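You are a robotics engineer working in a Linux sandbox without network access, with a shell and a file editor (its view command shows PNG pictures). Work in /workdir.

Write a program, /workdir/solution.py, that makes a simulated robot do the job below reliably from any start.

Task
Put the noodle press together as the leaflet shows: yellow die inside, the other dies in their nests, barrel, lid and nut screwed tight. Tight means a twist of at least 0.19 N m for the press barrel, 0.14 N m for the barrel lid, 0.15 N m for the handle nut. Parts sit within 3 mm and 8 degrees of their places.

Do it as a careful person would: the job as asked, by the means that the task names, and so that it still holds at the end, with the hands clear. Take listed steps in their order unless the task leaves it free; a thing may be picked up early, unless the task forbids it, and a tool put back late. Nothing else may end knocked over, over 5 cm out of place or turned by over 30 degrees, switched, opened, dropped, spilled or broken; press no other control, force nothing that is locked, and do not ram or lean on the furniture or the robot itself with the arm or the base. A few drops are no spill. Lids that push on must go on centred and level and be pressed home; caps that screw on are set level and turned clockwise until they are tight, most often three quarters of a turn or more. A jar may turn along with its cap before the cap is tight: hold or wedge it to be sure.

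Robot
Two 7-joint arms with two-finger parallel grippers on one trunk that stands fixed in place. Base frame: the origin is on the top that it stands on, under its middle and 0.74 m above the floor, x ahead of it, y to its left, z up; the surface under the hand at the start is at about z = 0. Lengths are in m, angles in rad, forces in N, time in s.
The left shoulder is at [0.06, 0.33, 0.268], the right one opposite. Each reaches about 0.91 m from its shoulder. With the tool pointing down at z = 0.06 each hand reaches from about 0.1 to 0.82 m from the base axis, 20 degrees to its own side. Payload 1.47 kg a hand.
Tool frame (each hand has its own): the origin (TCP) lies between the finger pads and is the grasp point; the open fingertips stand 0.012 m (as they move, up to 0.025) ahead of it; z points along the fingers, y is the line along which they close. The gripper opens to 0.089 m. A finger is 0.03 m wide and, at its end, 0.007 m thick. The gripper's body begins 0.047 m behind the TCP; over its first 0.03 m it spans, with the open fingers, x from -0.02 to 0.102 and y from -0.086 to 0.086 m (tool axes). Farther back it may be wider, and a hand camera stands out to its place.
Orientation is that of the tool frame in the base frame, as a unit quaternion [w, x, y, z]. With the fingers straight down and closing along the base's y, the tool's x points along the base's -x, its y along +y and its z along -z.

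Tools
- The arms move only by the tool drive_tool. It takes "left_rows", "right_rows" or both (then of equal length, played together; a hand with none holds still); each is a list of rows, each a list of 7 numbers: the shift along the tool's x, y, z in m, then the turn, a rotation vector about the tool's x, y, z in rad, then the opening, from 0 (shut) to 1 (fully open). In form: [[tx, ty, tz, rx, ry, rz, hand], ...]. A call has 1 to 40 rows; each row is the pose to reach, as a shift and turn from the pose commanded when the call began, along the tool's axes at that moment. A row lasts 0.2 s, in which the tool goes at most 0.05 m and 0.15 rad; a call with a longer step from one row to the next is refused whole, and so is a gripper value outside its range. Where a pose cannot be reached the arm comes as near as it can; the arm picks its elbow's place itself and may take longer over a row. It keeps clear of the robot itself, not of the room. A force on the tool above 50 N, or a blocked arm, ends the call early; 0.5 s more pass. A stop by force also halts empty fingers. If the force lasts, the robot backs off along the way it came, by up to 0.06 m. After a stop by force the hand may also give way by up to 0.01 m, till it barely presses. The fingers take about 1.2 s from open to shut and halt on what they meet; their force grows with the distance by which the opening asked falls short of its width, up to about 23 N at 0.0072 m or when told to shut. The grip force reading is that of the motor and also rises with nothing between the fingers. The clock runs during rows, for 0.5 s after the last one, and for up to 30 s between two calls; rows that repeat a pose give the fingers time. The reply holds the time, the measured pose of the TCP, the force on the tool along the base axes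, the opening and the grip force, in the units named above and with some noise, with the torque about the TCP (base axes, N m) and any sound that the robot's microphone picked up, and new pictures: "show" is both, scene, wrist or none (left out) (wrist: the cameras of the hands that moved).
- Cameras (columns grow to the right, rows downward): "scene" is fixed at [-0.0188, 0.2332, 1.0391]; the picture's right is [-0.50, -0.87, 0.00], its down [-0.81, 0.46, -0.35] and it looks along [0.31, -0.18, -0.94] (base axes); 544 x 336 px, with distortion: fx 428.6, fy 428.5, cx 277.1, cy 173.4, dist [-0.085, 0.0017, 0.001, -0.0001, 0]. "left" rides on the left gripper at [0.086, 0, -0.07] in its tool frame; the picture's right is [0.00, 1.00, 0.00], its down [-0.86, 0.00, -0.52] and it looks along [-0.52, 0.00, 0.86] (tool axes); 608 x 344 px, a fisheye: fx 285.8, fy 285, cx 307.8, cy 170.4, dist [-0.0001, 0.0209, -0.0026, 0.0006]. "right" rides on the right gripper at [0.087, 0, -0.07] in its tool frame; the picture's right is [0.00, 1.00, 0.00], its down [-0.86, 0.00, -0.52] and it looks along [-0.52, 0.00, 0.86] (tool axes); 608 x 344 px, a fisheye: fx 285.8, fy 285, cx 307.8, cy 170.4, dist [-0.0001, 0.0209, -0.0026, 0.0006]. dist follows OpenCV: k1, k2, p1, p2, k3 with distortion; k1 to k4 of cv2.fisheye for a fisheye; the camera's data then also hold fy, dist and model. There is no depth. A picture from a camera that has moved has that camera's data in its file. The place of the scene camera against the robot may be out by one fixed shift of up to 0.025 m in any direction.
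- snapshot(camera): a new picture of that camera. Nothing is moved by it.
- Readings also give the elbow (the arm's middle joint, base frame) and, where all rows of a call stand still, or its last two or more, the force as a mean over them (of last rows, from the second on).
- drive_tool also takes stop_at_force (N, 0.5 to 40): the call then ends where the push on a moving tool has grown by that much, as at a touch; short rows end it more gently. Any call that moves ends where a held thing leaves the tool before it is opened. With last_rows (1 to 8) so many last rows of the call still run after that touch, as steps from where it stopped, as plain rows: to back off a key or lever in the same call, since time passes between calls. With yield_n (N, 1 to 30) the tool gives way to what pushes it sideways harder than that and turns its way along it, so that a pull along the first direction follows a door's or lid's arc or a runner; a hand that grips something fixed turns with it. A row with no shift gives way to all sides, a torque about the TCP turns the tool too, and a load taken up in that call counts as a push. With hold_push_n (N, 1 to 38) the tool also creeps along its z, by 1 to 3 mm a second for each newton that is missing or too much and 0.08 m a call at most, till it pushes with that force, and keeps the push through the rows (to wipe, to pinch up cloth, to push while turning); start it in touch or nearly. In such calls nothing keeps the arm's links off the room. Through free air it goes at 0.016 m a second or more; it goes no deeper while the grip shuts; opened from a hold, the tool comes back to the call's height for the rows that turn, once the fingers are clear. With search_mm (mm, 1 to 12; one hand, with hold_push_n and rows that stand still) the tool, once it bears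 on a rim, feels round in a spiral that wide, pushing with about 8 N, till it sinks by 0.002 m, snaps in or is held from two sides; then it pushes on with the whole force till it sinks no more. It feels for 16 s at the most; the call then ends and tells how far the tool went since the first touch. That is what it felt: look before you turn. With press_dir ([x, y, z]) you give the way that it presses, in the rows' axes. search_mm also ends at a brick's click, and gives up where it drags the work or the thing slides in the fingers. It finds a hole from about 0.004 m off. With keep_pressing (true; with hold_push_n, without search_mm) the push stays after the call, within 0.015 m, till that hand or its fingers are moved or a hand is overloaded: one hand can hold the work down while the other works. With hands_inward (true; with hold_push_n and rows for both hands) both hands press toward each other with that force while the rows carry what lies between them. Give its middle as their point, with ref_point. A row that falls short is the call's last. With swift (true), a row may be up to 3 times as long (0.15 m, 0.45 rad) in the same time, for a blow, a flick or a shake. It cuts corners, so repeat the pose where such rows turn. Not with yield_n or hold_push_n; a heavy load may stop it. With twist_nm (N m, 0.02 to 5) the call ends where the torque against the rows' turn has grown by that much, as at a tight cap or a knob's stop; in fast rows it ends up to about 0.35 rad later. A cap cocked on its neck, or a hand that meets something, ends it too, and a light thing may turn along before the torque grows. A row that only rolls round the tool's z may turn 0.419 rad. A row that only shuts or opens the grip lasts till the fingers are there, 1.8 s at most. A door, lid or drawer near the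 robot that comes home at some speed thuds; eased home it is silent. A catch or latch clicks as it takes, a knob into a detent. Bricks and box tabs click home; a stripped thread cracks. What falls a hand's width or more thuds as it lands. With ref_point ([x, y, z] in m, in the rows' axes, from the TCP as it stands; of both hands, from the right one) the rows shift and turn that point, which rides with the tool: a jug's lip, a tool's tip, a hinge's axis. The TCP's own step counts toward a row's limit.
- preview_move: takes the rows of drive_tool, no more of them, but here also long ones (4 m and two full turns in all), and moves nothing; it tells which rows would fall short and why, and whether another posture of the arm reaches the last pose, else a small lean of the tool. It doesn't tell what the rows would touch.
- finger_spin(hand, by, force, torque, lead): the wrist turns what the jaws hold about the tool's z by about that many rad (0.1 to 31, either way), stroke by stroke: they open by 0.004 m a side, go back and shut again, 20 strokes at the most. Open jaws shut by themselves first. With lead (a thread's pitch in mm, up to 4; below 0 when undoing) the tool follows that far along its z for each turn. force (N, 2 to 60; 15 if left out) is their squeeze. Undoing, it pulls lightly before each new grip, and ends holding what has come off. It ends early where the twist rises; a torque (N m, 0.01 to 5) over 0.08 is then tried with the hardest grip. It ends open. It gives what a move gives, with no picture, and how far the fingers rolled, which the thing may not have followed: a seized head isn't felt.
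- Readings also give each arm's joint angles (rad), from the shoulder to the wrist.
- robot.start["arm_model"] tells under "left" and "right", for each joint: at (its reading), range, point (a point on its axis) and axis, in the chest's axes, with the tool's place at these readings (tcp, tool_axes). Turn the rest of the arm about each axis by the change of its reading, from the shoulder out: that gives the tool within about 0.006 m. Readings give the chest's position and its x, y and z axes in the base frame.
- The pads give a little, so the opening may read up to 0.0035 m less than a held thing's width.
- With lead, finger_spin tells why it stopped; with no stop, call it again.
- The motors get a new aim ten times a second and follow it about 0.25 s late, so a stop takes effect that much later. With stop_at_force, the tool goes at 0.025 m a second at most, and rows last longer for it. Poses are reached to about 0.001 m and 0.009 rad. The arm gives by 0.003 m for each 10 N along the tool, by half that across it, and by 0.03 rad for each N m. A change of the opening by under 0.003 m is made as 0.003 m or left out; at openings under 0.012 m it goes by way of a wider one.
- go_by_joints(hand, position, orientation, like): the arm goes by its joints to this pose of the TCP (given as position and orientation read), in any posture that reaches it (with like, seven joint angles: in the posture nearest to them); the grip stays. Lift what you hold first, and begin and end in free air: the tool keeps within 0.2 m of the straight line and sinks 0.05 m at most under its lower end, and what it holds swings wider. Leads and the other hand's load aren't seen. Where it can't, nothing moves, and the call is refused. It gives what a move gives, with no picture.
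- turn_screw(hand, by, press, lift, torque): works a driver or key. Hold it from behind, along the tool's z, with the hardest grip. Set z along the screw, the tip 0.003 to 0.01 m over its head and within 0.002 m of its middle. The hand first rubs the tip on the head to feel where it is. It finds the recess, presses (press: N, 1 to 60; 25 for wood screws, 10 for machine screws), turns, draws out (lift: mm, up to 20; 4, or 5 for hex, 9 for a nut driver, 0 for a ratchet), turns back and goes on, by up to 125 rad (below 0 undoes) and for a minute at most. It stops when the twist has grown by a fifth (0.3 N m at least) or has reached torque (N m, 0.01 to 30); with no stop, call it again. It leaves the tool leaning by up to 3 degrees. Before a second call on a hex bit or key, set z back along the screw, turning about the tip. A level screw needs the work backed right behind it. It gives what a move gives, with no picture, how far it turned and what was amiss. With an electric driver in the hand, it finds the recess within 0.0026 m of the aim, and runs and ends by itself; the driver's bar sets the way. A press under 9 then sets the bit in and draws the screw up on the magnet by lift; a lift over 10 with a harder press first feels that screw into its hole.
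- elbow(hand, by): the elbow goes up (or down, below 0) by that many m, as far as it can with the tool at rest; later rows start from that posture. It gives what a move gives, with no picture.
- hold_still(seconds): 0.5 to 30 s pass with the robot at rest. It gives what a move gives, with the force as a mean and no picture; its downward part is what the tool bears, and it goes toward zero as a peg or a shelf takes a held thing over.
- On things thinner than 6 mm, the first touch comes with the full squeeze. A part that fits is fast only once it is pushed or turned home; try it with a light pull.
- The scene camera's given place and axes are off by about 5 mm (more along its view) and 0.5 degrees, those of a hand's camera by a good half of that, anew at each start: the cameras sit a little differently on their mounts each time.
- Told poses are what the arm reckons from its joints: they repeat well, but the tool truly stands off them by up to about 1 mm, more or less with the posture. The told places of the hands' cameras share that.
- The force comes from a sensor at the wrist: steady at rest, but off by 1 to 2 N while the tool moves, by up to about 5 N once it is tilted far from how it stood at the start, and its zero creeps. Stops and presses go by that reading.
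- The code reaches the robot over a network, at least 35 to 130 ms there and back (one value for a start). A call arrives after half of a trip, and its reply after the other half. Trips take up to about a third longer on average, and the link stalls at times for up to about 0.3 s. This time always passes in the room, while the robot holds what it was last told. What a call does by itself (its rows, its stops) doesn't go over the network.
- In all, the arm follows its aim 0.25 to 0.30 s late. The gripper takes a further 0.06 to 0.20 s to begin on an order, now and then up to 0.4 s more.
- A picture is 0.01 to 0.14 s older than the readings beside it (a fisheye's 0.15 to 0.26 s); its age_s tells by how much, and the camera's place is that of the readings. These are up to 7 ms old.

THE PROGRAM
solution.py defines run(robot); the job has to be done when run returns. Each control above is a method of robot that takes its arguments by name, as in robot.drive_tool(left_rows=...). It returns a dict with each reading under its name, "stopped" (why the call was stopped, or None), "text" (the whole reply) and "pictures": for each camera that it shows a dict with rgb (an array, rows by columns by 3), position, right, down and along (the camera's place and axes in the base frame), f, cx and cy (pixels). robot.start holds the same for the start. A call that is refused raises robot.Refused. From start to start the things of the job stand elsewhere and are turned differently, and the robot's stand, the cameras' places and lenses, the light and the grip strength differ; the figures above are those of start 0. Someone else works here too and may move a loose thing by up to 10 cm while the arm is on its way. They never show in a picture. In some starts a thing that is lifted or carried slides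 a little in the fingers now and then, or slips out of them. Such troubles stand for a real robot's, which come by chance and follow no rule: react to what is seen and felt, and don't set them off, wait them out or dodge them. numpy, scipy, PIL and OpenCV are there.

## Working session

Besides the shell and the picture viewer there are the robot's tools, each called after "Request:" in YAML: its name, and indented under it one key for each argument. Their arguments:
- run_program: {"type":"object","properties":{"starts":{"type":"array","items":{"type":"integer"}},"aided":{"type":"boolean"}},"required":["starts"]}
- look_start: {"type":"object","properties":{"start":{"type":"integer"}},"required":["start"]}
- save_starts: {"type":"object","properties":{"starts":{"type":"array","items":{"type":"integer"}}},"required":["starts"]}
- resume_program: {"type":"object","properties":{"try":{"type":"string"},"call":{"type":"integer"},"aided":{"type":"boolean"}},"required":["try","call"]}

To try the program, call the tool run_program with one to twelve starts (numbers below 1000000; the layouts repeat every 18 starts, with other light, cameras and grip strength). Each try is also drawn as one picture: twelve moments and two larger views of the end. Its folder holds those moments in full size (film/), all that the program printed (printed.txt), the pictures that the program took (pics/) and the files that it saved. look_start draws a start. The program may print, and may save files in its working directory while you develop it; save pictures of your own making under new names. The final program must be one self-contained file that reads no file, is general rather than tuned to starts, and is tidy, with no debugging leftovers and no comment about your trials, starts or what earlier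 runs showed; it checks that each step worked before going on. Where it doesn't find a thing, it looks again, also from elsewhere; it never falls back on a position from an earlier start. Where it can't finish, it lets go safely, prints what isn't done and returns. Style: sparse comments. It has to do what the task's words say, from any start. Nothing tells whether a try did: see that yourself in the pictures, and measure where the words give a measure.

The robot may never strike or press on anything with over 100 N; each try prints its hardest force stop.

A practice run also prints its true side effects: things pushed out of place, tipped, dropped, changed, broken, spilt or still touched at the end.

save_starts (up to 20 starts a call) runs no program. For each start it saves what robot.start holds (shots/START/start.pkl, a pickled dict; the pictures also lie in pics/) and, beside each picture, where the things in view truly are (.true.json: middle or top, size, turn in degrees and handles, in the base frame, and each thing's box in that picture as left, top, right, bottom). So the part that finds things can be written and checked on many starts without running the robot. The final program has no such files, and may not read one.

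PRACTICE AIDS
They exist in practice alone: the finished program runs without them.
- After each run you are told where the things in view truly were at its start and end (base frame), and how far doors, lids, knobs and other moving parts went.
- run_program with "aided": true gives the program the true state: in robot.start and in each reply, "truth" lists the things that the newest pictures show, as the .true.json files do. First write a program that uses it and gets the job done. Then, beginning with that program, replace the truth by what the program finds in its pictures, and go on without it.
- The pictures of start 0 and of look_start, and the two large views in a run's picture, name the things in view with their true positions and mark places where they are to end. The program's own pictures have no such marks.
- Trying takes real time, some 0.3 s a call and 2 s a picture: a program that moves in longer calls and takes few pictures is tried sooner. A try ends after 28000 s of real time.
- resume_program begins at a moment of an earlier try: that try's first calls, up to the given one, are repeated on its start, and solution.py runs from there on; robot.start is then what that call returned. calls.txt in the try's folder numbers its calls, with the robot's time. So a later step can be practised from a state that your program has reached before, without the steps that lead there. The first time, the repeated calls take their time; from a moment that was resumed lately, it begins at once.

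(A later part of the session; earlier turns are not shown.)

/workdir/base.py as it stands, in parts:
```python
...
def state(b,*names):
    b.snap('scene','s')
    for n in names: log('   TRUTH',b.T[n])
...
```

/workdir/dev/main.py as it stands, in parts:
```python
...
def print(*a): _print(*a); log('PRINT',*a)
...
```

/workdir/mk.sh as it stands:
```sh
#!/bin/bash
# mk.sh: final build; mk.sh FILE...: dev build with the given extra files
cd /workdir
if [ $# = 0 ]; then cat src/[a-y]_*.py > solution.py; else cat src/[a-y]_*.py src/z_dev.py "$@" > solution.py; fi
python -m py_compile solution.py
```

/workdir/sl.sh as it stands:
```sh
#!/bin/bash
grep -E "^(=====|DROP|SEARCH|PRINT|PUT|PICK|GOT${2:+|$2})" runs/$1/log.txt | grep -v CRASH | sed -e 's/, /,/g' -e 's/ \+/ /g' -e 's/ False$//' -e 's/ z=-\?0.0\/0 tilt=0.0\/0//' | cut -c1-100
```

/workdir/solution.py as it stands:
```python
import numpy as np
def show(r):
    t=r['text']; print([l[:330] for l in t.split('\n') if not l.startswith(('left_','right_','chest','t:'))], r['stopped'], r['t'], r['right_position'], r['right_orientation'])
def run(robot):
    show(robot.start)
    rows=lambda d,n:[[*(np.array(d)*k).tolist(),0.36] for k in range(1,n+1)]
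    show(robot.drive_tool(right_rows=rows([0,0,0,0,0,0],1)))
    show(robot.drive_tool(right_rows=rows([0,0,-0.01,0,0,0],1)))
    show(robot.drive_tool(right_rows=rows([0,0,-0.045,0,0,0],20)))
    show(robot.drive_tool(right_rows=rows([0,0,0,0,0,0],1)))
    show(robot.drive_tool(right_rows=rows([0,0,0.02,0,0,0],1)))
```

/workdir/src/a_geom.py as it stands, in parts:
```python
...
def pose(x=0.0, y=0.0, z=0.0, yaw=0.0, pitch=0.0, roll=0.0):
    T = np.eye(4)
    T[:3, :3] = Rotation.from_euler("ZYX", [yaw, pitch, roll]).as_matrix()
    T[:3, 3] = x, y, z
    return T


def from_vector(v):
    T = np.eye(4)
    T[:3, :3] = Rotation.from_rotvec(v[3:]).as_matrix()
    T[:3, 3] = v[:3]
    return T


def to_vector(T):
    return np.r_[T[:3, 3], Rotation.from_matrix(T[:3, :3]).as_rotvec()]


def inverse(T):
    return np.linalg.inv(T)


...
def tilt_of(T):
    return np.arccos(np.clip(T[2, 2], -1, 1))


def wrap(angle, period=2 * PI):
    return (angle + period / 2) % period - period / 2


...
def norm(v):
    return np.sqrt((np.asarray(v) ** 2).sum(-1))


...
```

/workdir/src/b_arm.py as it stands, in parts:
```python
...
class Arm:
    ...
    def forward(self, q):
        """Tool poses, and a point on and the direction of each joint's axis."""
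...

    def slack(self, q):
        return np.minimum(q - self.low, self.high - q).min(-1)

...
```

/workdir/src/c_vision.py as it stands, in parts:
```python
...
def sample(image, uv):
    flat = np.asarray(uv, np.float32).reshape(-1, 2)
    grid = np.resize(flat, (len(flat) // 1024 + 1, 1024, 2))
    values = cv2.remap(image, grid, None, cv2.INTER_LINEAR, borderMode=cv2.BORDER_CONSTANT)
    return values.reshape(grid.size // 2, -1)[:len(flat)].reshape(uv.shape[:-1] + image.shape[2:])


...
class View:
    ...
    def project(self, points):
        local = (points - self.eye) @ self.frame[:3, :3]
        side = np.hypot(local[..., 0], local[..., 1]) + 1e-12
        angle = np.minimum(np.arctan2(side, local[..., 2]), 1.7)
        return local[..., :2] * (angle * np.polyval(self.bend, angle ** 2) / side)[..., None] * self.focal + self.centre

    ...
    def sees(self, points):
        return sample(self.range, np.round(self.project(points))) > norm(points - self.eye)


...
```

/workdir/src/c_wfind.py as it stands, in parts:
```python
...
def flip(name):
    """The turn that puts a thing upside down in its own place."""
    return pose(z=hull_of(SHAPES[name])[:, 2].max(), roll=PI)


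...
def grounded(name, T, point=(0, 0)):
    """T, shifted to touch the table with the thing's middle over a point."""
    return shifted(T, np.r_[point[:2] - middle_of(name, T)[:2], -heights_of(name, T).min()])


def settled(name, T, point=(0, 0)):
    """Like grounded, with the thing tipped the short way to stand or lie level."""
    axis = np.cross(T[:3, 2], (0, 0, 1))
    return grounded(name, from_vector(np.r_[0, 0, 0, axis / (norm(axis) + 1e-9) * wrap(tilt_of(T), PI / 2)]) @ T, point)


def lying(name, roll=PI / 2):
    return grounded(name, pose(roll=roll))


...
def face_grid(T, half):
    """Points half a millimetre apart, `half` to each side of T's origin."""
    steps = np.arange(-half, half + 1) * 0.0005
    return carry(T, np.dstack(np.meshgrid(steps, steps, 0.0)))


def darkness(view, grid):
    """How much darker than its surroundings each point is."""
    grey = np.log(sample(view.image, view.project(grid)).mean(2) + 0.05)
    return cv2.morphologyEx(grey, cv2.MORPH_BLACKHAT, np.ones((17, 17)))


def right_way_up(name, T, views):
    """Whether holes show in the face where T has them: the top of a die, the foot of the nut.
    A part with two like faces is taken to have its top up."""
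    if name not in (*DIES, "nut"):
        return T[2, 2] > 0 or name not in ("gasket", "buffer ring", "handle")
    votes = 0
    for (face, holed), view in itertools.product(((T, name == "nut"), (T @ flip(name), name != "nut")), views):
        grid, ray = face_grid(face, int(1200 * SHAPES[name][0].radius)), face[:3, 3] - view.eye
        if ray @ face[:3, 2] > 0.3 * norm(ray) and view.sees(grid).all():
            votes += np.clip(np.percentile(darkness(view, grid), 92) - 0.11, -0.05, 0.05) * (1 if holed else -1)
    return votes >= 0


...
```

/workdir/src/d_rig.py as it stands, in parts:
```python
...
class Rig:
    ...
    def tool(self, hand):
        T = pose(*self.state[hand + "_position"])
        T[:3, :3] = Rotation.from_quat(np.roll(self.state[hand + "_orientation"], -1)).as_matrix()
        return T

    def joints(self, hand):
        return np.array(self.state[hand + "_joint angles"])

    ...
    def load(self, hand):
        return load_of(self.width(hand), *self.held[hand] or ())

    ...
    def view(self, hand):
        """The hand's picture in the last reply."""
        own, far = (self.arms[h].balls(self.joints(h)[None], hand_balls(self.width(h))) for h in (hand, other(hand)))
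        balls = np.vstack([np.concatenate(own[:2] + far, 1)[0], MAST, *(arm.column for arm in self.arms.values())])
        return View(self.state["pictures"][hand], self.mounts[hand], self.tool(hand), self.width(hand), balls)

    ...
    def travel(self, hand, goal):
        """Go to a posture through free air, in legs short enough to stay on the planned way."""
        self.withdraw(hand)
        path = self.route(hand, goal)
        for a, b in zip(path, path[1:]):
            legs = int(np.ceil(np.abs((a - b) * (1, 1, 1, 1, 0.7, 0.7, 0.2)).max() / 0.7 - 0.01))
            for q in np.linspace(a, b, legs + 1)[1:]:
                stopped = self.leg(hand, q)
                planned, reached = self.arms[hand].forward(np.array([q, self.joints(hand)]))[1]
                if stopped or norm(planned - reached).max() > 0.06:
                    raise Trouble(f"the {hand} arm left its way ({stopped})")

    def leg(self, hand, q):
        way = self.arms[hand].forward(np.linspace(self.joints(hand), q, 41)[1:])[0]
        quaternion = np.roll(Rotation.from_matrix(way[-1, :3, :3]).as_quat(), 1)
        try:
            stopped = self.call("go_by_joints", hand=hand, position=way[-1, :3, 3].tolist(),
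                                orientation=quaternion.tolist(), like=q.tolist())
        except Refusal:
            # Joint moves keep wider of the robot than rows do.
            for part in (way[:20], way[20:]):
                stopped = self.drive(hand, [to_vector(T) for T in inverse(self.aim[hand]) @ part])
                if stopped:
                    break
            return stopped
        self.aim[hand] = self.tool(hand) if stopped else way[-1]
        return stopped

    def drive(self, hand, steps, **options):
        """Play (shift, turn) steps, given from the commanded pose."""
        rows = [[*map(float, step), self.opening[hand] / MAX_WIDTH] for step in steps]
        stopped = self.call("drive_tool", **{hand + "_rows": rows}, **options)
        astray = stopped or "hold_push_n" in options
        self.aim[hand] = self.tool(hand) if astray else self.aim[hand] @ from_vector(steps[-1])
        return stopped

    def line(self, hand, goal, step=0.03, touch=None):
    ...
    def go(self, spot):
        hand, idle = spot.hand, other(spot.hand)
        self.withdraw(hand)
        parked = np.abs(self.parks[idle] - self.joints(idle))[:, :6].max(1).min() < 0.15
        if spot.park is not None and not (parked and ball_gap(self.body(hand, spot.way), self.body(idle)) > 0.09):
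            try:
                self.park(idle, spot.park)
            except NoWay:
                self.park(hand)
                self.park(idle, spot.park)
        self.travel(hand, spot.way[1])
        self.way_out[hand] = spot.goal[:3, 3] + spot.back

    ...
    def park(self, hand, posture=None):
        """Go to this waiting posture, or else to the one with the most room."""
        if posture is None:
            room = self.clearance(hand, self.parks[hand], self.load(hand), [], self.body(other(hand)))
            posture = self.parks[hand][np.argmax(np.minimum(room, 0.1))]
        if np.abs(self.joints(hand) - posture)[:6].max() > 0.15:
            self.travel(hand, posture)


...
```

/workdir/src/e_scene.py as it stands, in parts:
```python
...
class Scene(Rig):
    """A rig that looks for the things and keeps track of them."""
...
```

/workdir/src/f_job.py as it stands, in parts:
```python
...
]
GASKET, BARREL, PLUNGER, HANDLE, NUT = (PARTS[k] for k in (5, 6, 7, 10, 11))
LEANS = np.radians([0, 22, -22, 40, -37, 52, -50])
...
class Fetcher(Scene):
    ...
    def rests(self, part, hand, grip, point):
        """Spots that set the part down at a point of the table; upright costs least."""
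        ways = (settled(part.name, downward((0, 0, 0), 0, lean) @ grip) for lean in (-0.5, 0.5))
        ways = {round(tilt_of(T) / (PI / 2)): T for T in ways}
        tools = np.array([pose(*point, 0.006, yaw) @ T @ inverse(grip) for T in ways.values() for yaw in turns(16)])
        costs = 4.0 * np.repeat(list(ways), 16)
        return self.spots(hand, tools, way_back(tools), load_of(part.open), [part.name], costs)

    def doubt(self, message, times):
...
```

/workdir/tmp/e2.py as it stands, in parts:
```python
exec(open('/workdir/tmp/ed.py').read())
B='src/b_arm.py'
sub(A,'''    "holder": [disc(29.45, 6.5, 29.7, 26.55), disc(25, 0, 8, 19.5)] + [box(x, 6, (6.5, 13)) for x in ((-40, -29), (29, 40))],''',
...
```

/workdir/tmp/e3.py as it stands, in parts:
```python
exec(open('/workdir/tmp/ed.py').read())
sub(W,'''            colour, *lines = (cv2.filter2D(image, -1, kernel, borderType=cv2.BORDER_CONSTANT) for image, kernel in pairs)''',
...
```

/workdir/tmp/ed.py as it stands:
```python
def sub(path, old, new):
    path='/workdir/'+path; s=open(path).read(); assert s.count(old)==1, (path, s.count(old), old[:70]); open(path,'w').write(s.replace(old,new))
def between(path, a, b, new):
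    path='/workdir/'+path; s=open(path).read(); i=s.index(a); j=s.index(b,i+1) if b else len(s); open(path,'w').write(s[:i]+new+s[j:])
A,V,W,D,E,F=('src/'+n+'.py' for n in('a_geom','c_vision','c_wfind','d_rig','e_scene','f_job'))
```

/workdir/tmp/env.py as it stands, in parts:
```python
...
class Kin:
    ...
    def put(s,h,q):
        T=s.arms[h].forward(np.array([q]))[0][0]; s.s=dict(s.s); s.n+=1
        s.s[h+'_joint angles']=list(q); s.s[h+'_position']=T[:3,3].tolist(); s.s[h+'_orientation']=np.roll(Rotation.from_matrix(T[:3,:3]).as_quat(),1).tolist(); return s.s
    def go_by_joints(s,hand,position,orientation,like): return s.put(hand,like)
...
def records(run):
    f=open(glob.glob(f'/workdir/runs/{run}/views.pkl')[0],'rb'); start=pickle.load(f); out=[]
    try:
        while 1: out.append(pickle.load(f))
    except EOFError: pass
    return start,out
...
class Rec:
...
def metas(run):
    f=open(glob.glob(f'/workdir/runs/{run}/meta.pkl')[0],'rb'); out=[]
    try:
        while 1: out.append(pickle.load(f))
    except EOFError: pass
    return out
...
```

View /workdir/tmp/a.png

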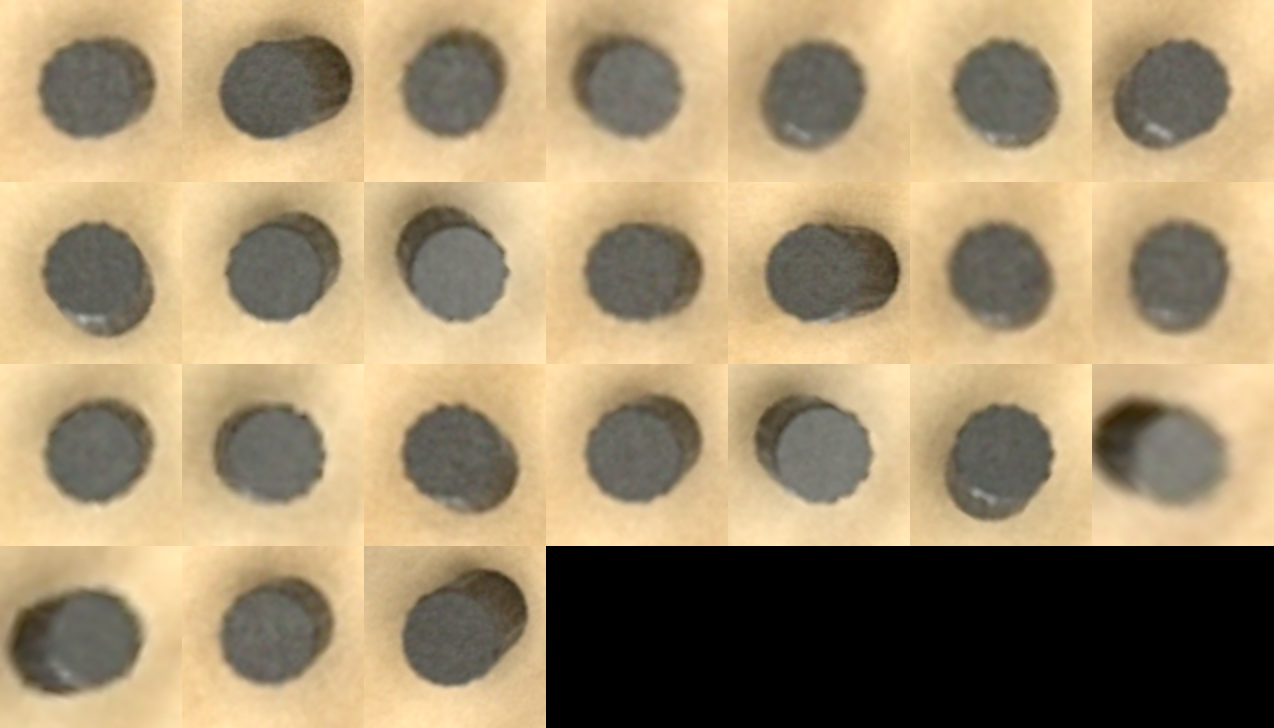

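```bash
cd /workdir && du -sh runs; cat > tmp/g5.py <<'E'
exec(open('/workdir/tmp/env.py').read())
out=[]
for d in sorted(glob.glob('/workdir/runs/0[2-9]*_start*')):
    run=d.split('/')[-1]
    if int(run[:3])<26 or not os.path.exists(d+'/meta.pkl') or not os.path.exists(d+'/views.pkl'): continue
    try:
        M=metas(run); st,R=records(run); r=Scene(Rec(st))
        if M:
            for h in HANDS: r.mounts[h][:]=M[0]['mounts'][h]
    except Exception as e: continue
    for x in R:
        tag=x['tag'].split(' ',1)
        if len(tag)<2 or tag[0] not in('sight','search') or tag[1] not in(*DIES,'nut'): continue
        n=tag[1]; t=x['truth'].get(n)
        if not t or n not in x['seen'] or t['foot_top_z'][0]>0.003: continue
        tilt=t.get('tilt') or 0
        if 5<tilt<175: continue
        r.state=x['state']
        for h in x['state']['pictures']:
            if h not in HANDS: continue
            v=r.view(h); T=pose(*t['centre'][:2],0,np.radians(t['yaw']))
            if norm(v.eye-T[:3,3])>0.3: continue
            T=fit(SHAPES[n],T,[v],ON_TABLE)[0]
            face=T@flip(n); g=face_grid(face,int(1200*SHAPES[n][0].radius))
            if v.sees(g).all(): out.append(dict(run=run,n=n,over=tilt>90,d=norm(v.eye-T[:3,3]),im=sample(v.image,v.project(g)),floor=v.floor))
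pickle.dump(out,open('/workdir/tmp/faces.pkl','wb'))
import collections; print(collections.Counter((o['n'],o['over']) for o in out))
E
OMP_NUM_THREADS=1 timeout 560 python tmp/g5.py
```

```text
6.7G	runs
Counter({('nut', False): 147, ('green die', False): 139, ('orange die', False): 125, ('yellow die', False): 119, ('blue die', False): 118, ('nut', True): 10, ('yellow die', True): 7, ('green die', True): 5})
```

```bash
cd /workdir && df -h /workdir | tail -1; cat > tmp/g6.py <<'E'
import pickle,numpy as np,cv2
O=pickle.load(open('/workdir/tmp/faces.pkl','rb'))
def m(o,s,p):
    g=np.log(o['im'].mean(2)+0.05)
    if s: g=cv2.GaussianBlur(g,(0,0),s)
    return np.percentile(cv2.morphologyEx(g,cv2.MORPH_BLACKHAT,np.ones((17,17))),p)
for s in (0,1,1.5,2):
  for p in (92,):
    print('blur',s,p)
    for n in ('nut','green die','orange die','blue die','yellow die'):
        line=n.ljust(11)
        for holed in (False,True):
            v=[m(o,s,p) for o in O if o['n']==n and (o['over']==(n=='nut'))==holed]
            line+=(' holed ' if holed else ' plain ')+(str(np.percentile(v,[0,5,50,95,100]).round(3)) if v else '-')
        print(line)
E
python tmp/g6.py
```

```text
/dev/vda        252G  9.1G   73G  12% /
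blur 0 92
nut         plain [0.016 0.031 0.068 0.135 0.198] holed [1.048 1.074 1.386 1.715 1.857]
green die   plain [0.026 0.026 0.027 0.035 0.036] holed [0.213 0.317 0.434 0.628 0.805]
orange die  plain - holed [0.146 0.326 0.514 0.747 0.897]
blue die    plain - holed [0.112 0.287 0.407 0.583 0.808]
yellow die  plain [0.018 0.018 0.021 0.024 0.024] holed [0.088 0.121 0.315 0.439 0.536]
blur 1 92
nut         plain [0.014 0.023 0.051 0.097 0.179] holed [0.989 1.024 1.294 1.571 1.691]
green die   plain [0.02  0.02  0.021 0.024 0.024] holed [0.193 0.272 0.369 0.508 0.634]
orange die  plain - holed [0.129 0.298 0.473 0.665 0.767]
blue die    plain - holed [0.094 0.266 0.364 0.501 0.664]
yellow die  plain [0.014 0.014 0.016 0.02  0.021] holed [0.078 0.107 0.258 0.359 0.436]
blur 1.5 92
nut         plain [0.013 0.019 0.04  0.081 0.17 ] holed [0.938 0.972 1.191 1.442 1.536]
green die   plain [0.015 0.016 0.018 0.018 0.018] holed [0.164 0.232 0.31  0.421 0.513]
orange die  plain - holed [0.116 0.268 0.435 0.586 0.677]
blue die    plain - holed [0.081 0.246 0.325 0.44  0.558]
yellow die  plain [0.011 0.011 0.014 0.019 0.02 ] holed [0.069 0.096 0.204 0.283 0.336]
blur 2 92
nut         plain [0.011 0.016 0.035 0.07  0.158] holed [0.876 0.908 1.086 1.323 1.404]
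green die   plain [0.012 0.012 0.014 0.016 0.016] holed [0.132 0.188 0.249 0.336 0.411]
orange die  plain - holed [0.104 0.239 0.393 0.516 0.599]
blue die    plain - holed [0.066 0.217 0.287 0.377 0.466]
yellow die  plain [0.009 0.009 0.012 0.017 0.019] holed [0.052 0.08  0.149 0.204 0.247]
```

```bash
cd /workdir && cat > tmp/e4.py <<'E'
exec(open('/workdir/tmp/ed.py').read())
B='src/b_arm.py'
sub(W,'''    votes = 0
''','''    votes, dark = 0, 0.5 if name == "nut" else 0.09
''')
sub(W,'''            votes += np.clip(np.percentile(darkness(view, grid), 92) - 0.11, -0.05, 0.05) * (1 if holed else -1)''',
'''            votes += np.clip(np.percentile(darkness(view, grid), 92) / dark - 1, -0.5, 0.5) * (1 if holed else -1)''')
sub(B,'''    def slack(self, q):''','''    def apart(self, postures, q):
        """How far the joints of each of these postures lie from those of q, at the most."""
        points = self.forward(np.vstack([postures, q]))[1]
        return norm(points[:-1] - points[-1]).max(1)

    def slack(self, q):''')
sub(D,'''                planned, reached = self.arms[hand].forward(np.array([q, self.joints(hand)]))[1]
                if stopped or norm(planned - reached).max() > 0.06:
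''','''                if stopped or self.arms[hand].apart(q, self.joints(hand)) > 0.06:
''')
sub(D,'''                stopped = self.drive(hand, [to_vector(T) for T in inverse(self.aim[hand]) @ part])
                if stopped:
                    break
            return stopped
''','''                if self.drive(hand, [to_vector(T) for T in inverse(self.aim[hand]) @ part]) or self.out_of_reach():
                    return "rows fell short"
            return None
''')
sub(D,'''        astray = stopped or "hold_push_n" in options
        self.aim[hand] = self.tool(hand) if astray else self.aim[hand] @ from_vector(steps[-1])
        return stopped
''','''        astray = stopped or self.out_of_reach() or "hold_push_n" in options
        self.aim[hand] = self.tool(hand) if astray else self.aim[hand] @ from_vector(steps[-1])
        return stopped

    def out_of_reach(self):
        return "out of reach" in self.state["text"]
''')
sub(D,'''        parked = np.abs(self.parks[idle] - self.joints(idle))[:, :6].max(1).min() < 0.15
''','''        parked = self.arms[idle].apart(self.parks[idle], self.joints(idle)).min() < 0.05
''')
sub(D,'''        if np.abs(self.joints(hand) - posture)[:6].max() > 0.15:''','''        if self.arms[hand].apart(posture, self.joints(hand)) > 0.05:''')
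E
python tmp/e4.py; sed -i "s/s.s\[h+'_joint angles'\]=list(q);/s.s['text']=''; s.s[h+'_joint angles']=list(q);/" tmp/env.py; ./sl.sh 042_start106 'CHECK gasket|GRIP gasket|SIGHT gasket' | sed -n '/= gasket/,/= barrel/p';  ./sl.sh 042_start107 'CHECK (lid|green)|CLOSE' | sed -n '/= green/,/= orange/p;/= lid/,/= buffer/p'; ./sl.sh 042_start104 | tail -5
```

```text
===== gasket call 188 cpu 64
PICK gasket left 2.5 lean 0
SIGHT gasket err=[-2.3,0.6] z=14.0/14 tilt=0.0/0 yaw=77/-102 s=0.49
SIGHT gasket err=[-2.0,-0.1] z=14.0/14 tilt=0.0/0 yaw=80/-102 s=0.61
GRIP gasket err=[-1.5,0.1] z=130.9/130 tilt=0.2/1 yaw=14/-165 s=0.54 ch [-0.2] free s=0.44 [1.7,-3.4
CHECK gasket err=[-2.8,4.9] z=81.0/78 tilt=0.0/15 yaw=-77/-164 s=0.28 off [-0.4,5.0] true=[0.455,0.1
PRINT the gasket does not seem to sit in its place
CHECK gasket err=[1.8,-1.1] z=81.0/78 tilt=0.0/15 yaw=-71/-164 s=0.24 off [2.2,-0.3] true=[0.455,0.1
SEARCH gasket err=[-0.4,-0.8] z=81.0/78 tilt=0.0/15 yaw=-70/-164 True
===== barrel call 220 cpu 75
===== green die call 128 cpu 49
PICK green die left 0.3 lean 0
PRINT the green die slipped out
CLOSE green die s=0.51 4 [0.5 0.07 0.005] tilt 1 up
SEARCH green die err=[-0.0,0.9] yaw=130/129
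PICK green die left 0.4 lean 0
CHECK green die err=[0.9,1.3] z=10.0/10 tilt=0.0/0 yaw=29/-153 s=0.73 off [1.3,-0.6] true=[0.339,-0.
===== orange die call 204 cpu 60
===== lid call 410 cpu 100
PICK lid left 0.2 lean 0
PRINT the lid slipped out
CLOSE lid s=0.12 4 [ 0.352 -0.166 0.216] tilt 75 up
CLOSE lid s=0.52 4 [ 0.136 -0.148 0.009] tilt 1 up
SEARCH lid err=[1.0,0.8] yaw=-60/-14
PICK lid left 0.2 lean 0
CHECK lid err=[1.1,0.6] z=161.0/161 tilt=0.0/0 yaw=28/-33 s=0.52 off [0.1,-0.1] true=[0.356,-0.147,0
===== tighten lid call 502
CHECK lid err=[1.2,1.3] z=161.0/161 tilt=0.0/0 yaw=29/-33 s=0.49 off [-0.4,0.6] true=[0.356,-0.147,0
CHECK lid err=[1.3,1.1] z=153.0/153 tilt=0.0/0 yaw=28/145 s=0.52 off [0.5,0.1] true=[0.357,-0.147,0.
===== buffer ring call 528 cpu 125
PICK handle right 0.3 lean 0
===== nut call 481 cpu 150
PICK nut right 1.1 lean 0
===== tighten nut call 502
PRINT the press is put together
```

```bash
cd /workdir && ./mk.sh dev/main.py && (OMP_NUM_THREADS=1 timeout 300 python tmp/k1.py 13 2>&1 | tail -4)
```

```text
13 102s n=291 green:r0.3 @0.6 orange:r2.0 [route 15s] !!orange die: no free way for the right arm!! blue:r0.3 @0.7 holder:l0.6 @0.4 yellow:r0.3 @0.9 gasket:l2.4 @2.7 barrel:l1.4/22 >4.2[ 0.34 -0.21] barrel:l0.5/52 >0.3[ 0.37 -0.21] barrel:l0.0 @0.1 plunger:r0.0 @0.5 lid:l0.2 @0.4 buffer:l0.4 @0.5 hold r0.7+0.4 180 handle:r0.4 @0.8 nut:l0.3 @0.5 hold r0.7+0.5 180
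```

Request:
run_program:
  starts: [109,110,111,112,113,114]
  aided: true

```text
start 109: the program ran to its end; ended at 1612 s after 585 calls; force stops 0; side effects: none; picture: runs/044_start109/film.png
truly, at the start (base frame, m): press stand middle [0.375, -0.225, 0.04], turned 82.0 degrees; thin noodle die middle [0.142, -0.035, 0.005], turned -112.0 degrees; flat noodle die middle [0.521, 0.119, 0.005], turned 45.0 degrees; thick noodle die middle [0.476, 0.029, 0.005], turned -89.0 degrees; wide noodle die middle [0.242, 0.018, 0.005], turned -143.0 degrees; die holder middle [0.354, 0.033, 0.015], turned -142.0 degrees; barrel gasket middle [0.332, 0.181, 0.017], turned -85.0 degrees; press plunger middle [0.551, -0.578, 0.066], turned -91.0 degrees; buffer ring middle [0.085, -0.582, 0.006], turned 120.0 degrees; press handle middle [0.332, -0.57, 0.008], turned -45.0 degrees; press barrel middle [0.32, -0.423, 0.028], turned -157.0 degrees; barrel lid middle [0.369, -0.722, 0.009], turned -109.0 degrees; handle nut middle [0.467, -0.429, 0.009], turned -30.0 degrees; leaflet middle [0.636, -0.266, 0.133], turned -91.0 degrees; wooden rest middle [0.332, 0.181, 0.007], turned -85.0 degrees
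truly, at the end (base frame, m): press stand middle [0.375, -0.225, 0.04], turned 82.0 degrees; flat noodle die middle [0.415, -0.295, 0.015], turned 83.0 degrees; thick noodle die middle [0.423, -0.232, 0.015], turned -128.0 degrees; wide noodle die middle [0.433, -0.168, 0.015], turned 80.0 degrees; die holder middle [0.338, -0.22, 0.079], turned -100.0 degrees; buffer ring middle [0.338, -0.22, 0.177], turned -97.0 degrees; press handle middle [0.338, -0.22, 0.195], turned -98.0 degrees; press barrel middle [0.338, -0.22, 0.126], turned -112.0 degrees; barrel lid middle [0.338, -0.22, 0.162], turned -141.0 degrees; handle nut middle [0.338, -0.22, 0.211], turned 3.0 degrees
the gasket slipped out
the handle slipped out
the press is put together

start 110: the program ran to its end; ended at 1489 s after 533 calls; force stops 0; side effects: none; picture: runs/044_start110/film.png
truly, at the start (base frame, m): press stand middle [0.247, -0.212, 0.04], turned 93.0 degrees; thin noodle die middle [0.287, 0.189, 0.005], turned -58.0 degrees; flat noodle die middle [0.44, -0.173, 0.005], turned -7.0 degrees; thick noodle die middle [0.232, 0.312, 0.005], turned 70.0 degrees; wide noodle die middle [0.408, -0.068, 0.005], turned 95.0 degrees; die holder middle [0.39, 0.054, 0.015], turned 114.0 degrees; barrel gasket middle [0.488, 0.109, 0.017], turned -86.0 degrees; press plunger middle [0.124, -0.434, 0.066], turned -27.0 degrees; buffer ring middle [0.476, -0.484, 0.006], turned -125.0 degrees; press handle middle [0.368, -0.424, 0.008], turned 31.0 degrees; press barrel middle [0.445, -0.26, 0.028], turned 96.0 degrees; barrel lid middle [0.235, 0.0, 0.009], turned -83.0 degrees; handle nut middle [0.487, -0.409, 0.009], turned -74.0 degrees; wooden rest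 middle [0.488, 0.109, 0.007], turned -86.0 degrees; leaflet middle [0.649, -0.096, 0.133], turned -92.0 degrees
truly, at the end (base frame, m): press stand middle [0.247, -0.212, 0.04], turned 93.0 degrees; flat noodle die middle [0.298, -0.274, 0.015], turned 93.0 degrees; thick noodle die middle [0.296, -0.209, 0.015], turned 41.0 degrees; wide noodle die middle [0.293, -0.146, 0.015], turned 92.0 degrees; die holder middle [0.21, -0.214, 0.079], turned 94.0 degrees; press plunger middle [0.209, -0.213, 0.147], turned 86.0 degrees; buffer ring middle [0.21, -0.213, 0.177], turned 82.0 degrees; press handle middle [0.209, -0.213, 0.195], turned -88.0 degrees; press barrel middle [0.21, -0.214, 0.126], turned 114.0 degrees; barrel lid middle [0.21, -0.214, 0.162], turned 138.0 degrees; handle nut middle [0.209, -0.213, 0.211], turned -151.0 degrees
the blue die is not where it was
the press is put together

start 111: the program ran to its end; ended at 1448 s after 531 calls; force stops 0; side effects: none; picture: runs/044_start111/film.png
truly, at the start (base frame, m): press stand middle [0.352, 0.105, 0.04], turned -162.0 degrees; thin noodle die middle [0.328, 0.278, 0.005], turned -120.0 degrees; flat noodle die middle [0.162, 0.052, 0.005], turned -161.0 degrees; thick noodle die middle [0.178, 0.294, 0.005], turned 81.0 degrees; wide noodle die middle [0.482, 0.31, 0.005], turned -83.0 degrees; die holder middle [0.445, 0.458, 0.015], turned -175.0 degrees; barrel gasket middle [0.269, 0.398, 0.017], turned -63.0 degrees; press plunger middle [0.158, -0.295, 0.066], turned -62.0 degrees; buffer ring middle [0.389, -0.364, 0.006], turned 45.0 degrees; press handle middle [0.53, -0.384, 0.008], turned -153.0 degrees; press barrel middle [0.259, -0.186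, 0.028], turned 68.0 degrees; barrel lid middle [0.156, -0.202, 0.009], turned -68.0 degrees; handle nut middle [0.381, -0.249, 0.009], turned 154.0 degrees; leaflet middle [0.596, 0.019, 0.133], turned -91.0 degrees; wooden rest middle [0.269, 0.398, 0.007], turned -63.0 degrees
truly, at the end (base frame, m): press stand middle [0.352, 0.105, 0.04], turned -162.0 degrees; flat noodle die middle [0.398, 0.171, 0.015], turned -161.0 degrees; thick noodle die middle [0.337, 0.152, 0.015], turned 93.0 degrees; wide noodle die middle [0.276, 0.133, 0.015], turned 16.0 degrees; die holder middle [0.362, 0.07, 0.079], turned 18.0 degrees; press handle middle [0.362, 0.07, 0.195], turned -162.0 degrees; press barrel middle [0.362, 0.07, 0.126], turned -167.0 degrees; barrel lid middle [0.362, 0.07, 0.162], turned 36.0 degrees; handle nut middle [0.362, 0.07, 0.211], turned -172.0 degrees
the press is put together

start 112: the program ran to its end; ended at 1651 s after 602 calls; force stops 0; side effects: none; picture: runs/044_start112/film.png
truly, at the start (base frame, m): press stand middle [0.257, -0.144, 0.04], turned -19.0 degrees; thin noodle die middle [0.246, 0.265, 0.005], turned 47.0 degrees; flat noodle die middle [0.447, -0.089, 0.005], turned 145.0 degrees; thick noodle die middle [0.188, 0.066, 0.005], turned -106.0 degrees; wide noodle die middle [0.486, 0.003, 0.005], turned 140.0 degrees; die holder middle [0.301, 0.066, 0.015], turned 175.0 degrees; barrel gasket middle [0.35, 0.252, 0.017], turned -93.0 degrees; press plunger middle [0.243, -0.562, 0.066], turned 165.0 degrees; buffer ring middle [0.35, -0.419, 0.006], turned -38.0 degrees; press handle middle [0.472, -0.496, 0.008], turned 94.0 degrees; press barrel middle [0.356, -0.51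, 0.028], turned -135.0 degrees; barrel lid middle [0.187, -0.32, 0.009], turned 51.0 degrees; handle nut middle [0.305, -0.305, 0.009], turned 60.0 degrees; leaflet middle [0.652, -0.212, 0.133], turned -93.0 degrees; wooden rest middle [0.35, 0.252, 0.007], turned -93.0 degrees
truly, at the end (base frame, m): press stand middle [0.257, -0.144, 0.04], turned -19.0 degrees; flat noodle die middle [0.181, -0.169, 0.015], turned 160.0 degrees; thick noodle die middle [0.242, -0.19, 0.015], turned 35.0 degrees; wide noodle die middle [0.302, -0.21, 0.015], turned 163.0 degrees; die holder middle [0.269, -0.109, 0.079], turned -20.0 degrees; buffer ring middle [0.269, -0.109, 0.177], turned -29.0 degrees; press handle middle [0.27, -0.11, 0.195], turned -19.0 degrees; press barrel middle [0.269, -0.109, 0.126], turned 102.0 degrees; barrel lid middle [0.269, -0.109, 0.162], turned 114.0 degrees; handle nut middle [0.27, -0.11, 0.211], turned -80.0 degrees
the green die slipped out
the orange die is not where it was
the press is put together

start 113: the program ran to its end; ended at 1535 s after 575 calls; force stops 0; side effects: none; picture: runs/044_start113/film.png
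truly, at the start (base frame, m): press stand middle [0.332, 0.057, 0.04], turned 174.0 degrees; thin noodle die middle [0.514, 0.279, 0.005], turned 144.0 degrees; flat noodle die middle [0.163, -0.037, 0.005], turned 54.0 degrees; thick noodle die middle [0.397, 0.229, 0.005], turned -102.0 degrees; wide noodle die middle [0.128, 0.139, 0.005], turned 69.0 degrees; die holder middle [0.173, 0.389, 0.015], turned 11.0 degrees; barrel gasket middle [0.419, 0.406, 0.017], turned -94.0 degrees; press plunger middle [0.112, -0.151, 0.066], turned -83.0 degrees; buffer ring middle [0.249, -0.41, 0.006], turned 111.0 degrees; press handle middle [0.417, -0.265, 0.008], turned -46.0 degrees; press barrel middle [0.3, -0.168, 0.028], turned 67.0 degrees; barrel lid middle [0.184, -0.326, 0.009], turned -57.0 degrees; handle nut middle [0.306, -0.279, 0.009], turned -53.0 degrees; leaflet middle [0.608, -0.004, 0.133], turned -89.0 degrees; wooden rest middle [0.419, 0.406, 0.007], turned -94.0 degrees
truly, at the end (base frame, m): press stand middle [0.332, 0.057, 0.04], turned 174.0 degrees; flat noodle die middle [0.401, 0.099, 0.015], turned -6.0 degrees; thick noodle die middle [0.338, 0.106, 0.015], turned -31.0 degrees; wide noodle die middle [0.275, 0.112, 0.015], turned 176.0 degrees; die holder middle [0.327, 0.021, 0.079], turned -5.0 degrees; buffer ring middle [0.327, 0.021, 0.177], turned 107.0 degrees; press handle middle [0.327, 0.021, 0.195], turned 176.0 degrees; press barrel middle [0.327, 0.021, 0.126], turned -39.0 degrees; barrel lid middle [0.327, 0.021, 0.162], turned -5.0 degrees; handle nut middle [0.327, 0.021, 0.211], turned -97.0 degrees
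the press is put together

start 114: the program ran to its end; ended at 2605 s after 991 calls; force stops 0; side effects: none; picture: runs/044_start114/film.png
truly, at the start (base frame, m): press stand middle [0.407, -0.14, 0.04], turned -17.0 degrees; thin noodle die middle [0.368, 0.118, 0.005], turned -178.0 degrees; flat noodle die middle [0.597, 0.255, 0.005], turned 61.0 degrees; thick noodle die middle [0.299, 0.04, 0.005], turned 95.0 degrees; wide noodle die middle [0.374, 0.206, 0.005], turned 52.0 degrees; die holder middle [0.19, 0.117, 0.015], turned 1.0 degrees; barrel gasket middle [0.343, 0.354, 0.017], turned -127.0 degrees; press plunger middle [0.497, -0.398, 0.066], turned 5.0 degrees; buffer ring middle [0.211, -0.191, 0.006], turned -177.0 degrees; press handle middle [0.219, -0.448, 0.008], turned -57.0 degrees; press barrel middle [0.197, -0.12, 0.028], turned 1.0 degrees; barrel lid middle [0.191, -0.267, 0.009], turned 24.0 degrees; handle nut middle [0.411, -0.387, 0.009], turned -13.0 degrees; leaflet middle [0.653, -0.091, 0.133], turned -87.0 degrees
truly, at the end (base frame, m): press stand middle [0.407, -0.14, 0.04], turned -17.0 degrees; flat noodle die middle [0.331, -0.167, 0.015], turned -18.0 degrees; thick noodle die middle [0.393, -0.186, 0.015], turned 138.0 degrees; wide noodle die middle [0.454, -0.206, 0.015], turned -16.0 degrees; die holder middle [0.418, -0.104, 0.079], turned 161.0 degrees; buffer ring middle [0.418, -0.105, 0.177], turned 126.0 degrees; press handle middle [0.419, -0.104, 0.195], turned -18.0 degrees; press barrel middle [0.418, -0.104, 0.126], turned 175.0 degrees; barrel lid middle [0.418, -0.104, 0.162], turned 85.0 degrees; handle nut middle [0.419, -0.104, 0.211], turned -5.0 degrees
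the holder slipped out
the holder is not where it was
the holder is not where it was
the fingers did not close on the holder
the fingers did not close on the holder
the lid slipped out
the press is put together
```

```bash
cd /workdir; ./sl.sh 044_start114 'CHECK (holder|lid)|CLOSE|SIGHT holder' | sed -n '/= holder/,/= yellow/p;/= lid/,/= buffer/p' | cut -c1-95; ./sl.sh 044_start109 'CHECK (gasket|handle)|CLOSE' | sed -n '/= gasket/,/= barrel/p;/= handle/,/= nut/p'
```

```text
===== holder call 124 cpu 49
PICK holder right 0.2 lean 0
SIGHT holder err=[-1.8,-0.1] yaw=0/1 s=0.63
SIGHT holder err=[-1.3,-0.2] yaw=0/1 s=0.49
PRINT the holder slipped out
CLOSE holder s=0.08 4 [ 0.479 -0.09 0.096] tilt 80 up
CLOSE holder s=0.39 4 [0.193 0.073 0.015] tilt 180 up
SEARCH holder err=[-0.6,-1.1] z=29.7/0 tilt=180.0/180 yaw=1/2
PICK holder right 4.5 lean 52
SIGHT holder err=[-1.2,-1.3] z=29.7/0 tilt=180.0/180 yaw=2/2 s=0.63
SIGHT holder err=[0.1,-0.7] z=29.7/0 tilt=180.0/180 yaw=2/2 s=0.56
PUT holder 4.9 [0.2288 0.12 0.0546]
PICK holder right 0.8 lean 37
SIGHT holder err=[-33.8,-1.9] z=40.0/0 tilt=90.0/180 yaw=90/0 s=0.10
PRINT the holder is not where it was
CLOSE holder s=0.37 4 [0.283 0.121 0.015] tilt 180 up
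SEARCH holder err=[-1.3,-0.8] z=29.7/0 tilt=180.0/180 yaw=-1/0
PICK holder left 4.6 lean 52
SIGHT holder err=[1.0,-0.4] z=29.7/0 tilt=180.0/180 yaw=-0/0 s=0.58
SIGHT holder err=[2.1,0.0] z=29.7/0 tilt=180.0/180 yaw=-0/0 s=0.54
PUT holder 4.3 [0.2696 0.0519 0.0546]
PICK holder right 0.7 lean 37
SIGHT holder err=[29.1,-12.0] z=40.0/0 tilt=90.0/180 yaw=67/157 s=0.09
PRINT the holder is not where it was
CLOSE holder s=0.33 4 [0.221 0.072 0.019] tilt 178 up
CLOSE holder s=0.20 4 [ 0.2 -0.109 0.071] tilt 69 up
CLOSE holder s=0.22 4 [0.558 0.073 0.035] tilt 99 up
CLOSE holder s=0.12 4 [ 0.555 -0.003 0.016] tilt 113 up
SEARCH holder err=[-0.1,-1.0] z=29.7/0 tilt=180.0/180 yaw=157/157
PICK holder right 4.4 lean 52
SIGHT holder err=[-1.5,-1.1] z=29.7/0 tilt=180.0/180 yaw=157/157 s=0.61
SIGHT holder err=[-0.3,-0.7] z=29.7/0 tilt=180.0/180 yaw=157/157 s=0.54
PUT holder 4.3 [0.235 0.045 0.0538]
PICK holder right 1.6 lean 37
SIGHT holder err=[35.1,15.3] z=39.3/0 tilt=90.0/180 yaw=-45/-10 s=0.09
SIGHT holder err=[35.1,15.3] z=39.3/0 tilt=90.0/180 yaw=-45/-10 s=0.09
PRINT the fingers did not close on the holder
CLOSE holder s=0.39 4 [0.154 0.074 0.015] tilt 180 up
SEARCH holder err=[-0.6,-1.0] z=29.7/0 tilt=180.0/180 yaw=-9/-8
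PICK holder left 4.8 lean 52
SIGHT holder err=[1.6,-0.0] z=29.7/0 tilt=180.0/180 yaw=-8/-8 s=0.60
SIGHT holder err=[2.7,0.4] z=29.7/0 tilt=180.0/180 yaw=-8/-8 s=0.52
PUT holder 4.5 [0.235 0.075 0.0538]
PICK holder right 1.1 lean 37
SIGHT holder err=[41.2,49.5] z=39.3/0 tilt=90.0/0 yaw=-45/-49 s=0.20
SIGHT holder err=[41.2,49.5] z=39.3/0 tilt=90.0/0 yaw=-45/-49 s=0.16
PRINT the fingers did not close on the holder
CLOSE holder s=0.40 4 [0.208 0.04 0.015] tilt 1 up
SEARCH holder err=[-0.8,-0.7] yaw=130/-49
PICK holder right 0.3 lean 0
SIGHT holder err=[-1.0,-0.7] yaw=130/-49 s=0.57
SIGHT holder err=[-0.8,-0.7] yaw=130/-49 s=0.43
CHECK holder err=[-2.1,0.6] z=64.0/64 tilt=0.0/0 yaw=-17/163 s=0.38 off [-1.0,0.7] true=[0.417,
===== yellow die call 551 cpu 268
===== lid call 695 cpu 298
PICK lid left 0.6 lean 22
PUT lid 0.2 [ 0.1884 -0.0262 0.0375]
PICK lid left 0.3 lean 0
PRINT the lid slipped out
CLOSE lid s=0.44 4 [ 0.149 -0.009 0.009] tilt 2 up
SEARCH lid err=[-1.3,-1.1] yaw=-55/-83
PICK lid right 0.6 lean 0
CHECK lid err=[-1.3,0.2] z=161.0/161 tilt=0.0/0 yaw=-16/-70 s=0.52 off [0.9,0.1] true=[0.418,-0
===== tighten lid call 788
CHECK lid err=[-1.4,0.2] z=161.0/161 tilt=0.0/0 yaw=-18/-70 s=0.51 off [0.9,0.1] true=[0.418,-0
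CHECK lid err=[-1.1,0.8] z=153.0/153 tilt=0.0/0 yaw=-18/88 s=0.54 off [0.2,0.6] true=[0.417,-0.
===== buffer ring call 814 cpu 321
===== gasket call 190 cpu 61
PICK gasket right 2.3 lean 0
PRINT the gasket slipped out
CLOSE gasket s=0.49 4 [0.329 0.18 0.017] tilt 1 up
SEARCH gasket err=[-0.7,0.2] z=14.3/14 tilt=1.1/0 yaw=-51/-68
PICK gasket right 2.2 lean 1
CHECK gasket err=[-0.9,0.7] z=81.0/81 tilt=0.0/0 yaw=82/33 s=0.33 off [0.1,0.5] true=[0.338,-0.219,0
===== barrel call 257 cpu 95
===== handle call 444 cpu 139
PICK handle right 0.5 lean 0
PRINT the handle slipped out
CLOSE handle s=0.40 4 [ 0.375 -0.468 0.008] tilt 1 up
SEARCH handle err=[-0.8,0.8] yaw=-178/3
PICK handle right 1.0 lean 0
CHECK handle err=[-0.8,0.2] z=187.0/187 tilt=0.0/0 yaw=96/-84 s=0.49 off [0.1,0.1] true=[0.338,-0.21
===== nut call 495 cpu 159
```

```bash
cd /workdir && cat > tmp/e5.py <<'E'
exec(open('/workdir/tmp/ed.py').read())
between(W,'def settled(','def lying(','''def tipped(T, angle):
    """T, turned by so much towards upright."""
    axis = np.cross(T[:3, 2], (0, 0, 1))
    return from_vector(np.r_[0, 0, 0, axis / (norm(axis) + 1e-9) * angle]) @ T


def settled(name, T, point=(0, 0)):
    """Like grounded, with the thing tipped the short way to stand or lie level."""
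    return grounded(name, tipped(T, wrap(tilt_of(T), PI / 2)), point)


''')
sub(F,'''        ways = {round(tilt_of(T) / (PI / 2)): T for T in ways}
''','''        ways = {round(tilt_of(T) / (PI / 2)): T for T in ways}
        if part is HOLDER and 1 in ways:
            # It cannot stand on a lug; set down past its balance, it drops the right way up.
            ways[1] = grounded(part.name, tipped(ways[1], 0.32))
''')
sub(F,'''GASKET, BARREL, PLUNGER, HANDLE, NUT = (PARTS[k] for k in (5, 6, 7, 10, 11))''','''HOLDER, GASKET, BARREL, PLUNGER, HANDLE, NUT = (PARTS[k] for k in (3, 5, 6, 7, 10, 11))''')
E
python tmp/e5.py; cat dev/rs.py tmp/k5.py; python - <<'E'
exec(open('/workdir/tmp/env.py').read())
print([(m['n'],m['meta']) for m in metas('044_start114') if 'searched' in m['meta']])
E
grep -c REFUSED runs/044_start114/log.txt; grep REFUSED runs/044_start114/log.txt | cut -c1-40
```

```text
def run(robot):
    """resume with the things of an earlier dev try"""
    spy=Spy(robot); spy.g=open('meta.pkl','wb'); st=dict(robot.start); st.setdefault('arm_model',ARM); spy.start=st
    s=Dev(spy); s.things={n:np.array(T) for n,T in THINGS.items()}; s.press=list(PRESS)
    for h in HANDS: s.mounts[h][:]=MOUNTS[h]
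    s.walls=placed(BEHIND_LEAFLET,s.things['leaflet']); s.choose_parks(); s.handled=set(HANDLED)
    s.spread=Delaunay([np.array(T)[:2,3] for T in THINGS0.values()]+[a.base for a in s.arms.values()])
    P={p.name:p for p in PARTS}
    try: resumed(s,P)
    except Exception: print('CRASH',traceback.format_exc()[-600:])
"""k5.py RUN NOTE [nth]: replay fetch planning from a dev run's note"""
import sys; args=sys.argv[1:]; __name__='x'
exec(open('/workdir/tmp/k1.py').read()); PART={p.name:p for p in PARTS}
def job_at(RUN,note,nth=0):
    M=metas(RUN); m=[m for m in M if m['meta']==note][nth]; k=int(RUN.split('start')[1])%18
    kin=K2(k); st=pickle.load(open(f'runs/{RUN}/views.pkl','rb')); kin.start=dict(kin.start,arm_model=st['arm_model'])
    j=KJob(kin); j.k=k; j.out=[]; j.survey([]); j.things=dict(m['things']); j.press=list(m['press']); j.walls=placed(BEHIND_LEAFLET,j.things['leaflet'])
    j.spread=Delaunay([T[:2,3] for T in M[0]['things'].values()]+[a.base for a in j.arms.values()]); return j
if args:
    j=job_at(args[0],args[1],int(args[2]) if args[2:] else 0); p=PART[args[1].split(' ',1)[1]]; T=j.things[p.name]
    print(middle_of(p.name,T),T[:3,2],[(s.hand,round(s.cost,1),round(np.degrees(lean_of(s.goal)))) for s,g in j.picks(p,T,LEANS)])
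    print(np.array(j.free_places(p.name,T[:3,3],0.04)).round(2).tolist())
    try: j.fetch(p)
    except Trouble as e: print(e)
    print(j.out)
[(178, 'searched holder'), (251, 'searched holder'), (395, 'searched holder'), (459, 'searched holder'), (533, 'searched holder'), (771, 'searched lid')]
0
```

```bash
cd /workdir && cat tmp/k1.py | head -50; for k in 0 1 2 3; do OMP_NUM_THREADS=1 python tmp/k5.py 044_start114 "searched holder" $k 2>&1 | tail -1; done; cat dev/upset.py
```

```text
exec(open('/workdir/tmp/env.py').read())
from layouts import truth
import traceback
def things(k):
    T={NAMES[n]:true_pose(t) for n,t in truth(k).items() if n in NAMES}
    if k==14 and 'holder' not in T: T['holder']=pose(0.079,-0.099,0,np.radians(135))
    if 'rest' not in T: T['rest']=pose(*T['gasket'][:2,3],0,yaw_of(T['gasket']))
    T['gasket']=aligned(T['gasket'],T['rest'],0)
    return T
class KJob(Job):
    def look(s,h): return None
    def sight(s,h,p): return s.things[p.name]
    def sight_press(s,*a): return True
    def sight_grip(s,h,p,v): return s.tool(h)@s.held[h][1]
    def check(s,h,p,z):
        s.things[p.name]=s.target(p,z)
        if p.name not in s.press: s.press.append(p.name)
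        return s.target(p,z)
    def survey(s,names):
        s.things=things(s.k); s.walls=placed(BEHIND_LEAFLET,s.things['leaflet']); s.choose_parks()
        s.spread=Delaunay([T[:2,3] for T in s.things.values()]+[a.base for a in s.arms.values()])
        for h in HANDS: s.robot.put(h,s.parks[h][0]); s.state=s.robot.s; s.aim[h]=s.tool(h)
    def jaws(s,h,w):
        s.robot.floor[h]=s.grabbing if w<s.grabbing else 0
        return super().jaws(h,w)
    grabbing=0
    def pick(s,p,spot,grip):
        s.grabbing=p.width; s.out.append(f"{p.name.split()[0]}:{spot.hand[0]}{spot.cost:.1f}"+(f"/{np.degrees(np.arccos(-spot.goal[2,2])):.0f}" if spot.goal[2,2]>-0.99 else ''))
        super().pick(p,spot,grip)
    def begin_sweep(s,n,a,b,w,c):
        s.grabbing=0; r=super().begin_sweep(n,a,b,w,c); s.out.append(f'sweep {r.hand} {r.cost:.1f} {(b-a)[r.index,:3,3].round(3)}' if r else 'no sweep'); return r
    def put_down(s,p,spot): s.out.append(f'>{spot.cost:.1f}{spot.goal[:2,3].round(2)}'); super().put_down(p,spot)
    def holds(s,h):
        s.grabbing=0.024
        r=super().holds(h); s.out.append(f'hold {r[0].hand[0]}{r[0].cost:.1f}+{r[1].cost:.1f} {np.degrees(h[r[0].index]-yaw_of(s.things["stand"])):.0f}'); return r
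    def insert(s,h,p):
        s.out.append('@%.1f'%min([x.cost for x in s.seats(p,h,s.held[h][1])]+[99])); super().insert(h,p)
    def route(s,h,g):
        t=time.process_time()
        try: return super().route(h,g)
        finally:
            if time.process_time()-t>3: s.out.append('[route %.0fs]'%(time.process_time()-t))
    def mount(s,p):
        try: super().mount(p)
        except Trouble as e:
            s.out.append(f'!!{p.name}: {e}!!'); s.things[p.name]=s.target(p,p.home); s.held=dict.fromkeys(HANDS); s.press.append(p.name)
class K2(Kin):
    def __init__(s,k): super().__init__(k); s.floor=dict.fromkeys(HANDS,0)
    def drive_tool(s,**kw):
        r=super().drive_tool(**kw); h='left' if 'left_rows' in kw else 'right'; r[h+'_grip_width']=max(r[h+'_grip_width'],s.floor[h]); r['stopped']=None; return r
['holder:r4.4/52', '>8.3[0.29 0.21]', 'holder:r4.3/52', '>8.3[0.29 0.21]', 'holder:r4.3/52', '>8.3[0.29 0.21]', 'holder:r4.3/52', '>8.3[0.29 0.21]', 'holder:l5.3/37', '>8.1[0.27 0.05]']
['holder:r4.4/52', '>8.3[0.32 0.21]', 'holder:r4.4/52', '>8.3[0.32 0.21]', 'holder:r4.4/52', '>8.3[0.32 0.21]', 'holder:r4.4/52', '>8.3[0.32 0.21]', 'holder:r4.4/52', '>8.3[0.32 0.21]']
Still running in the background as job /tmp/bash_jobs.1000/7f48383b1b14 (pid 19248).
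```

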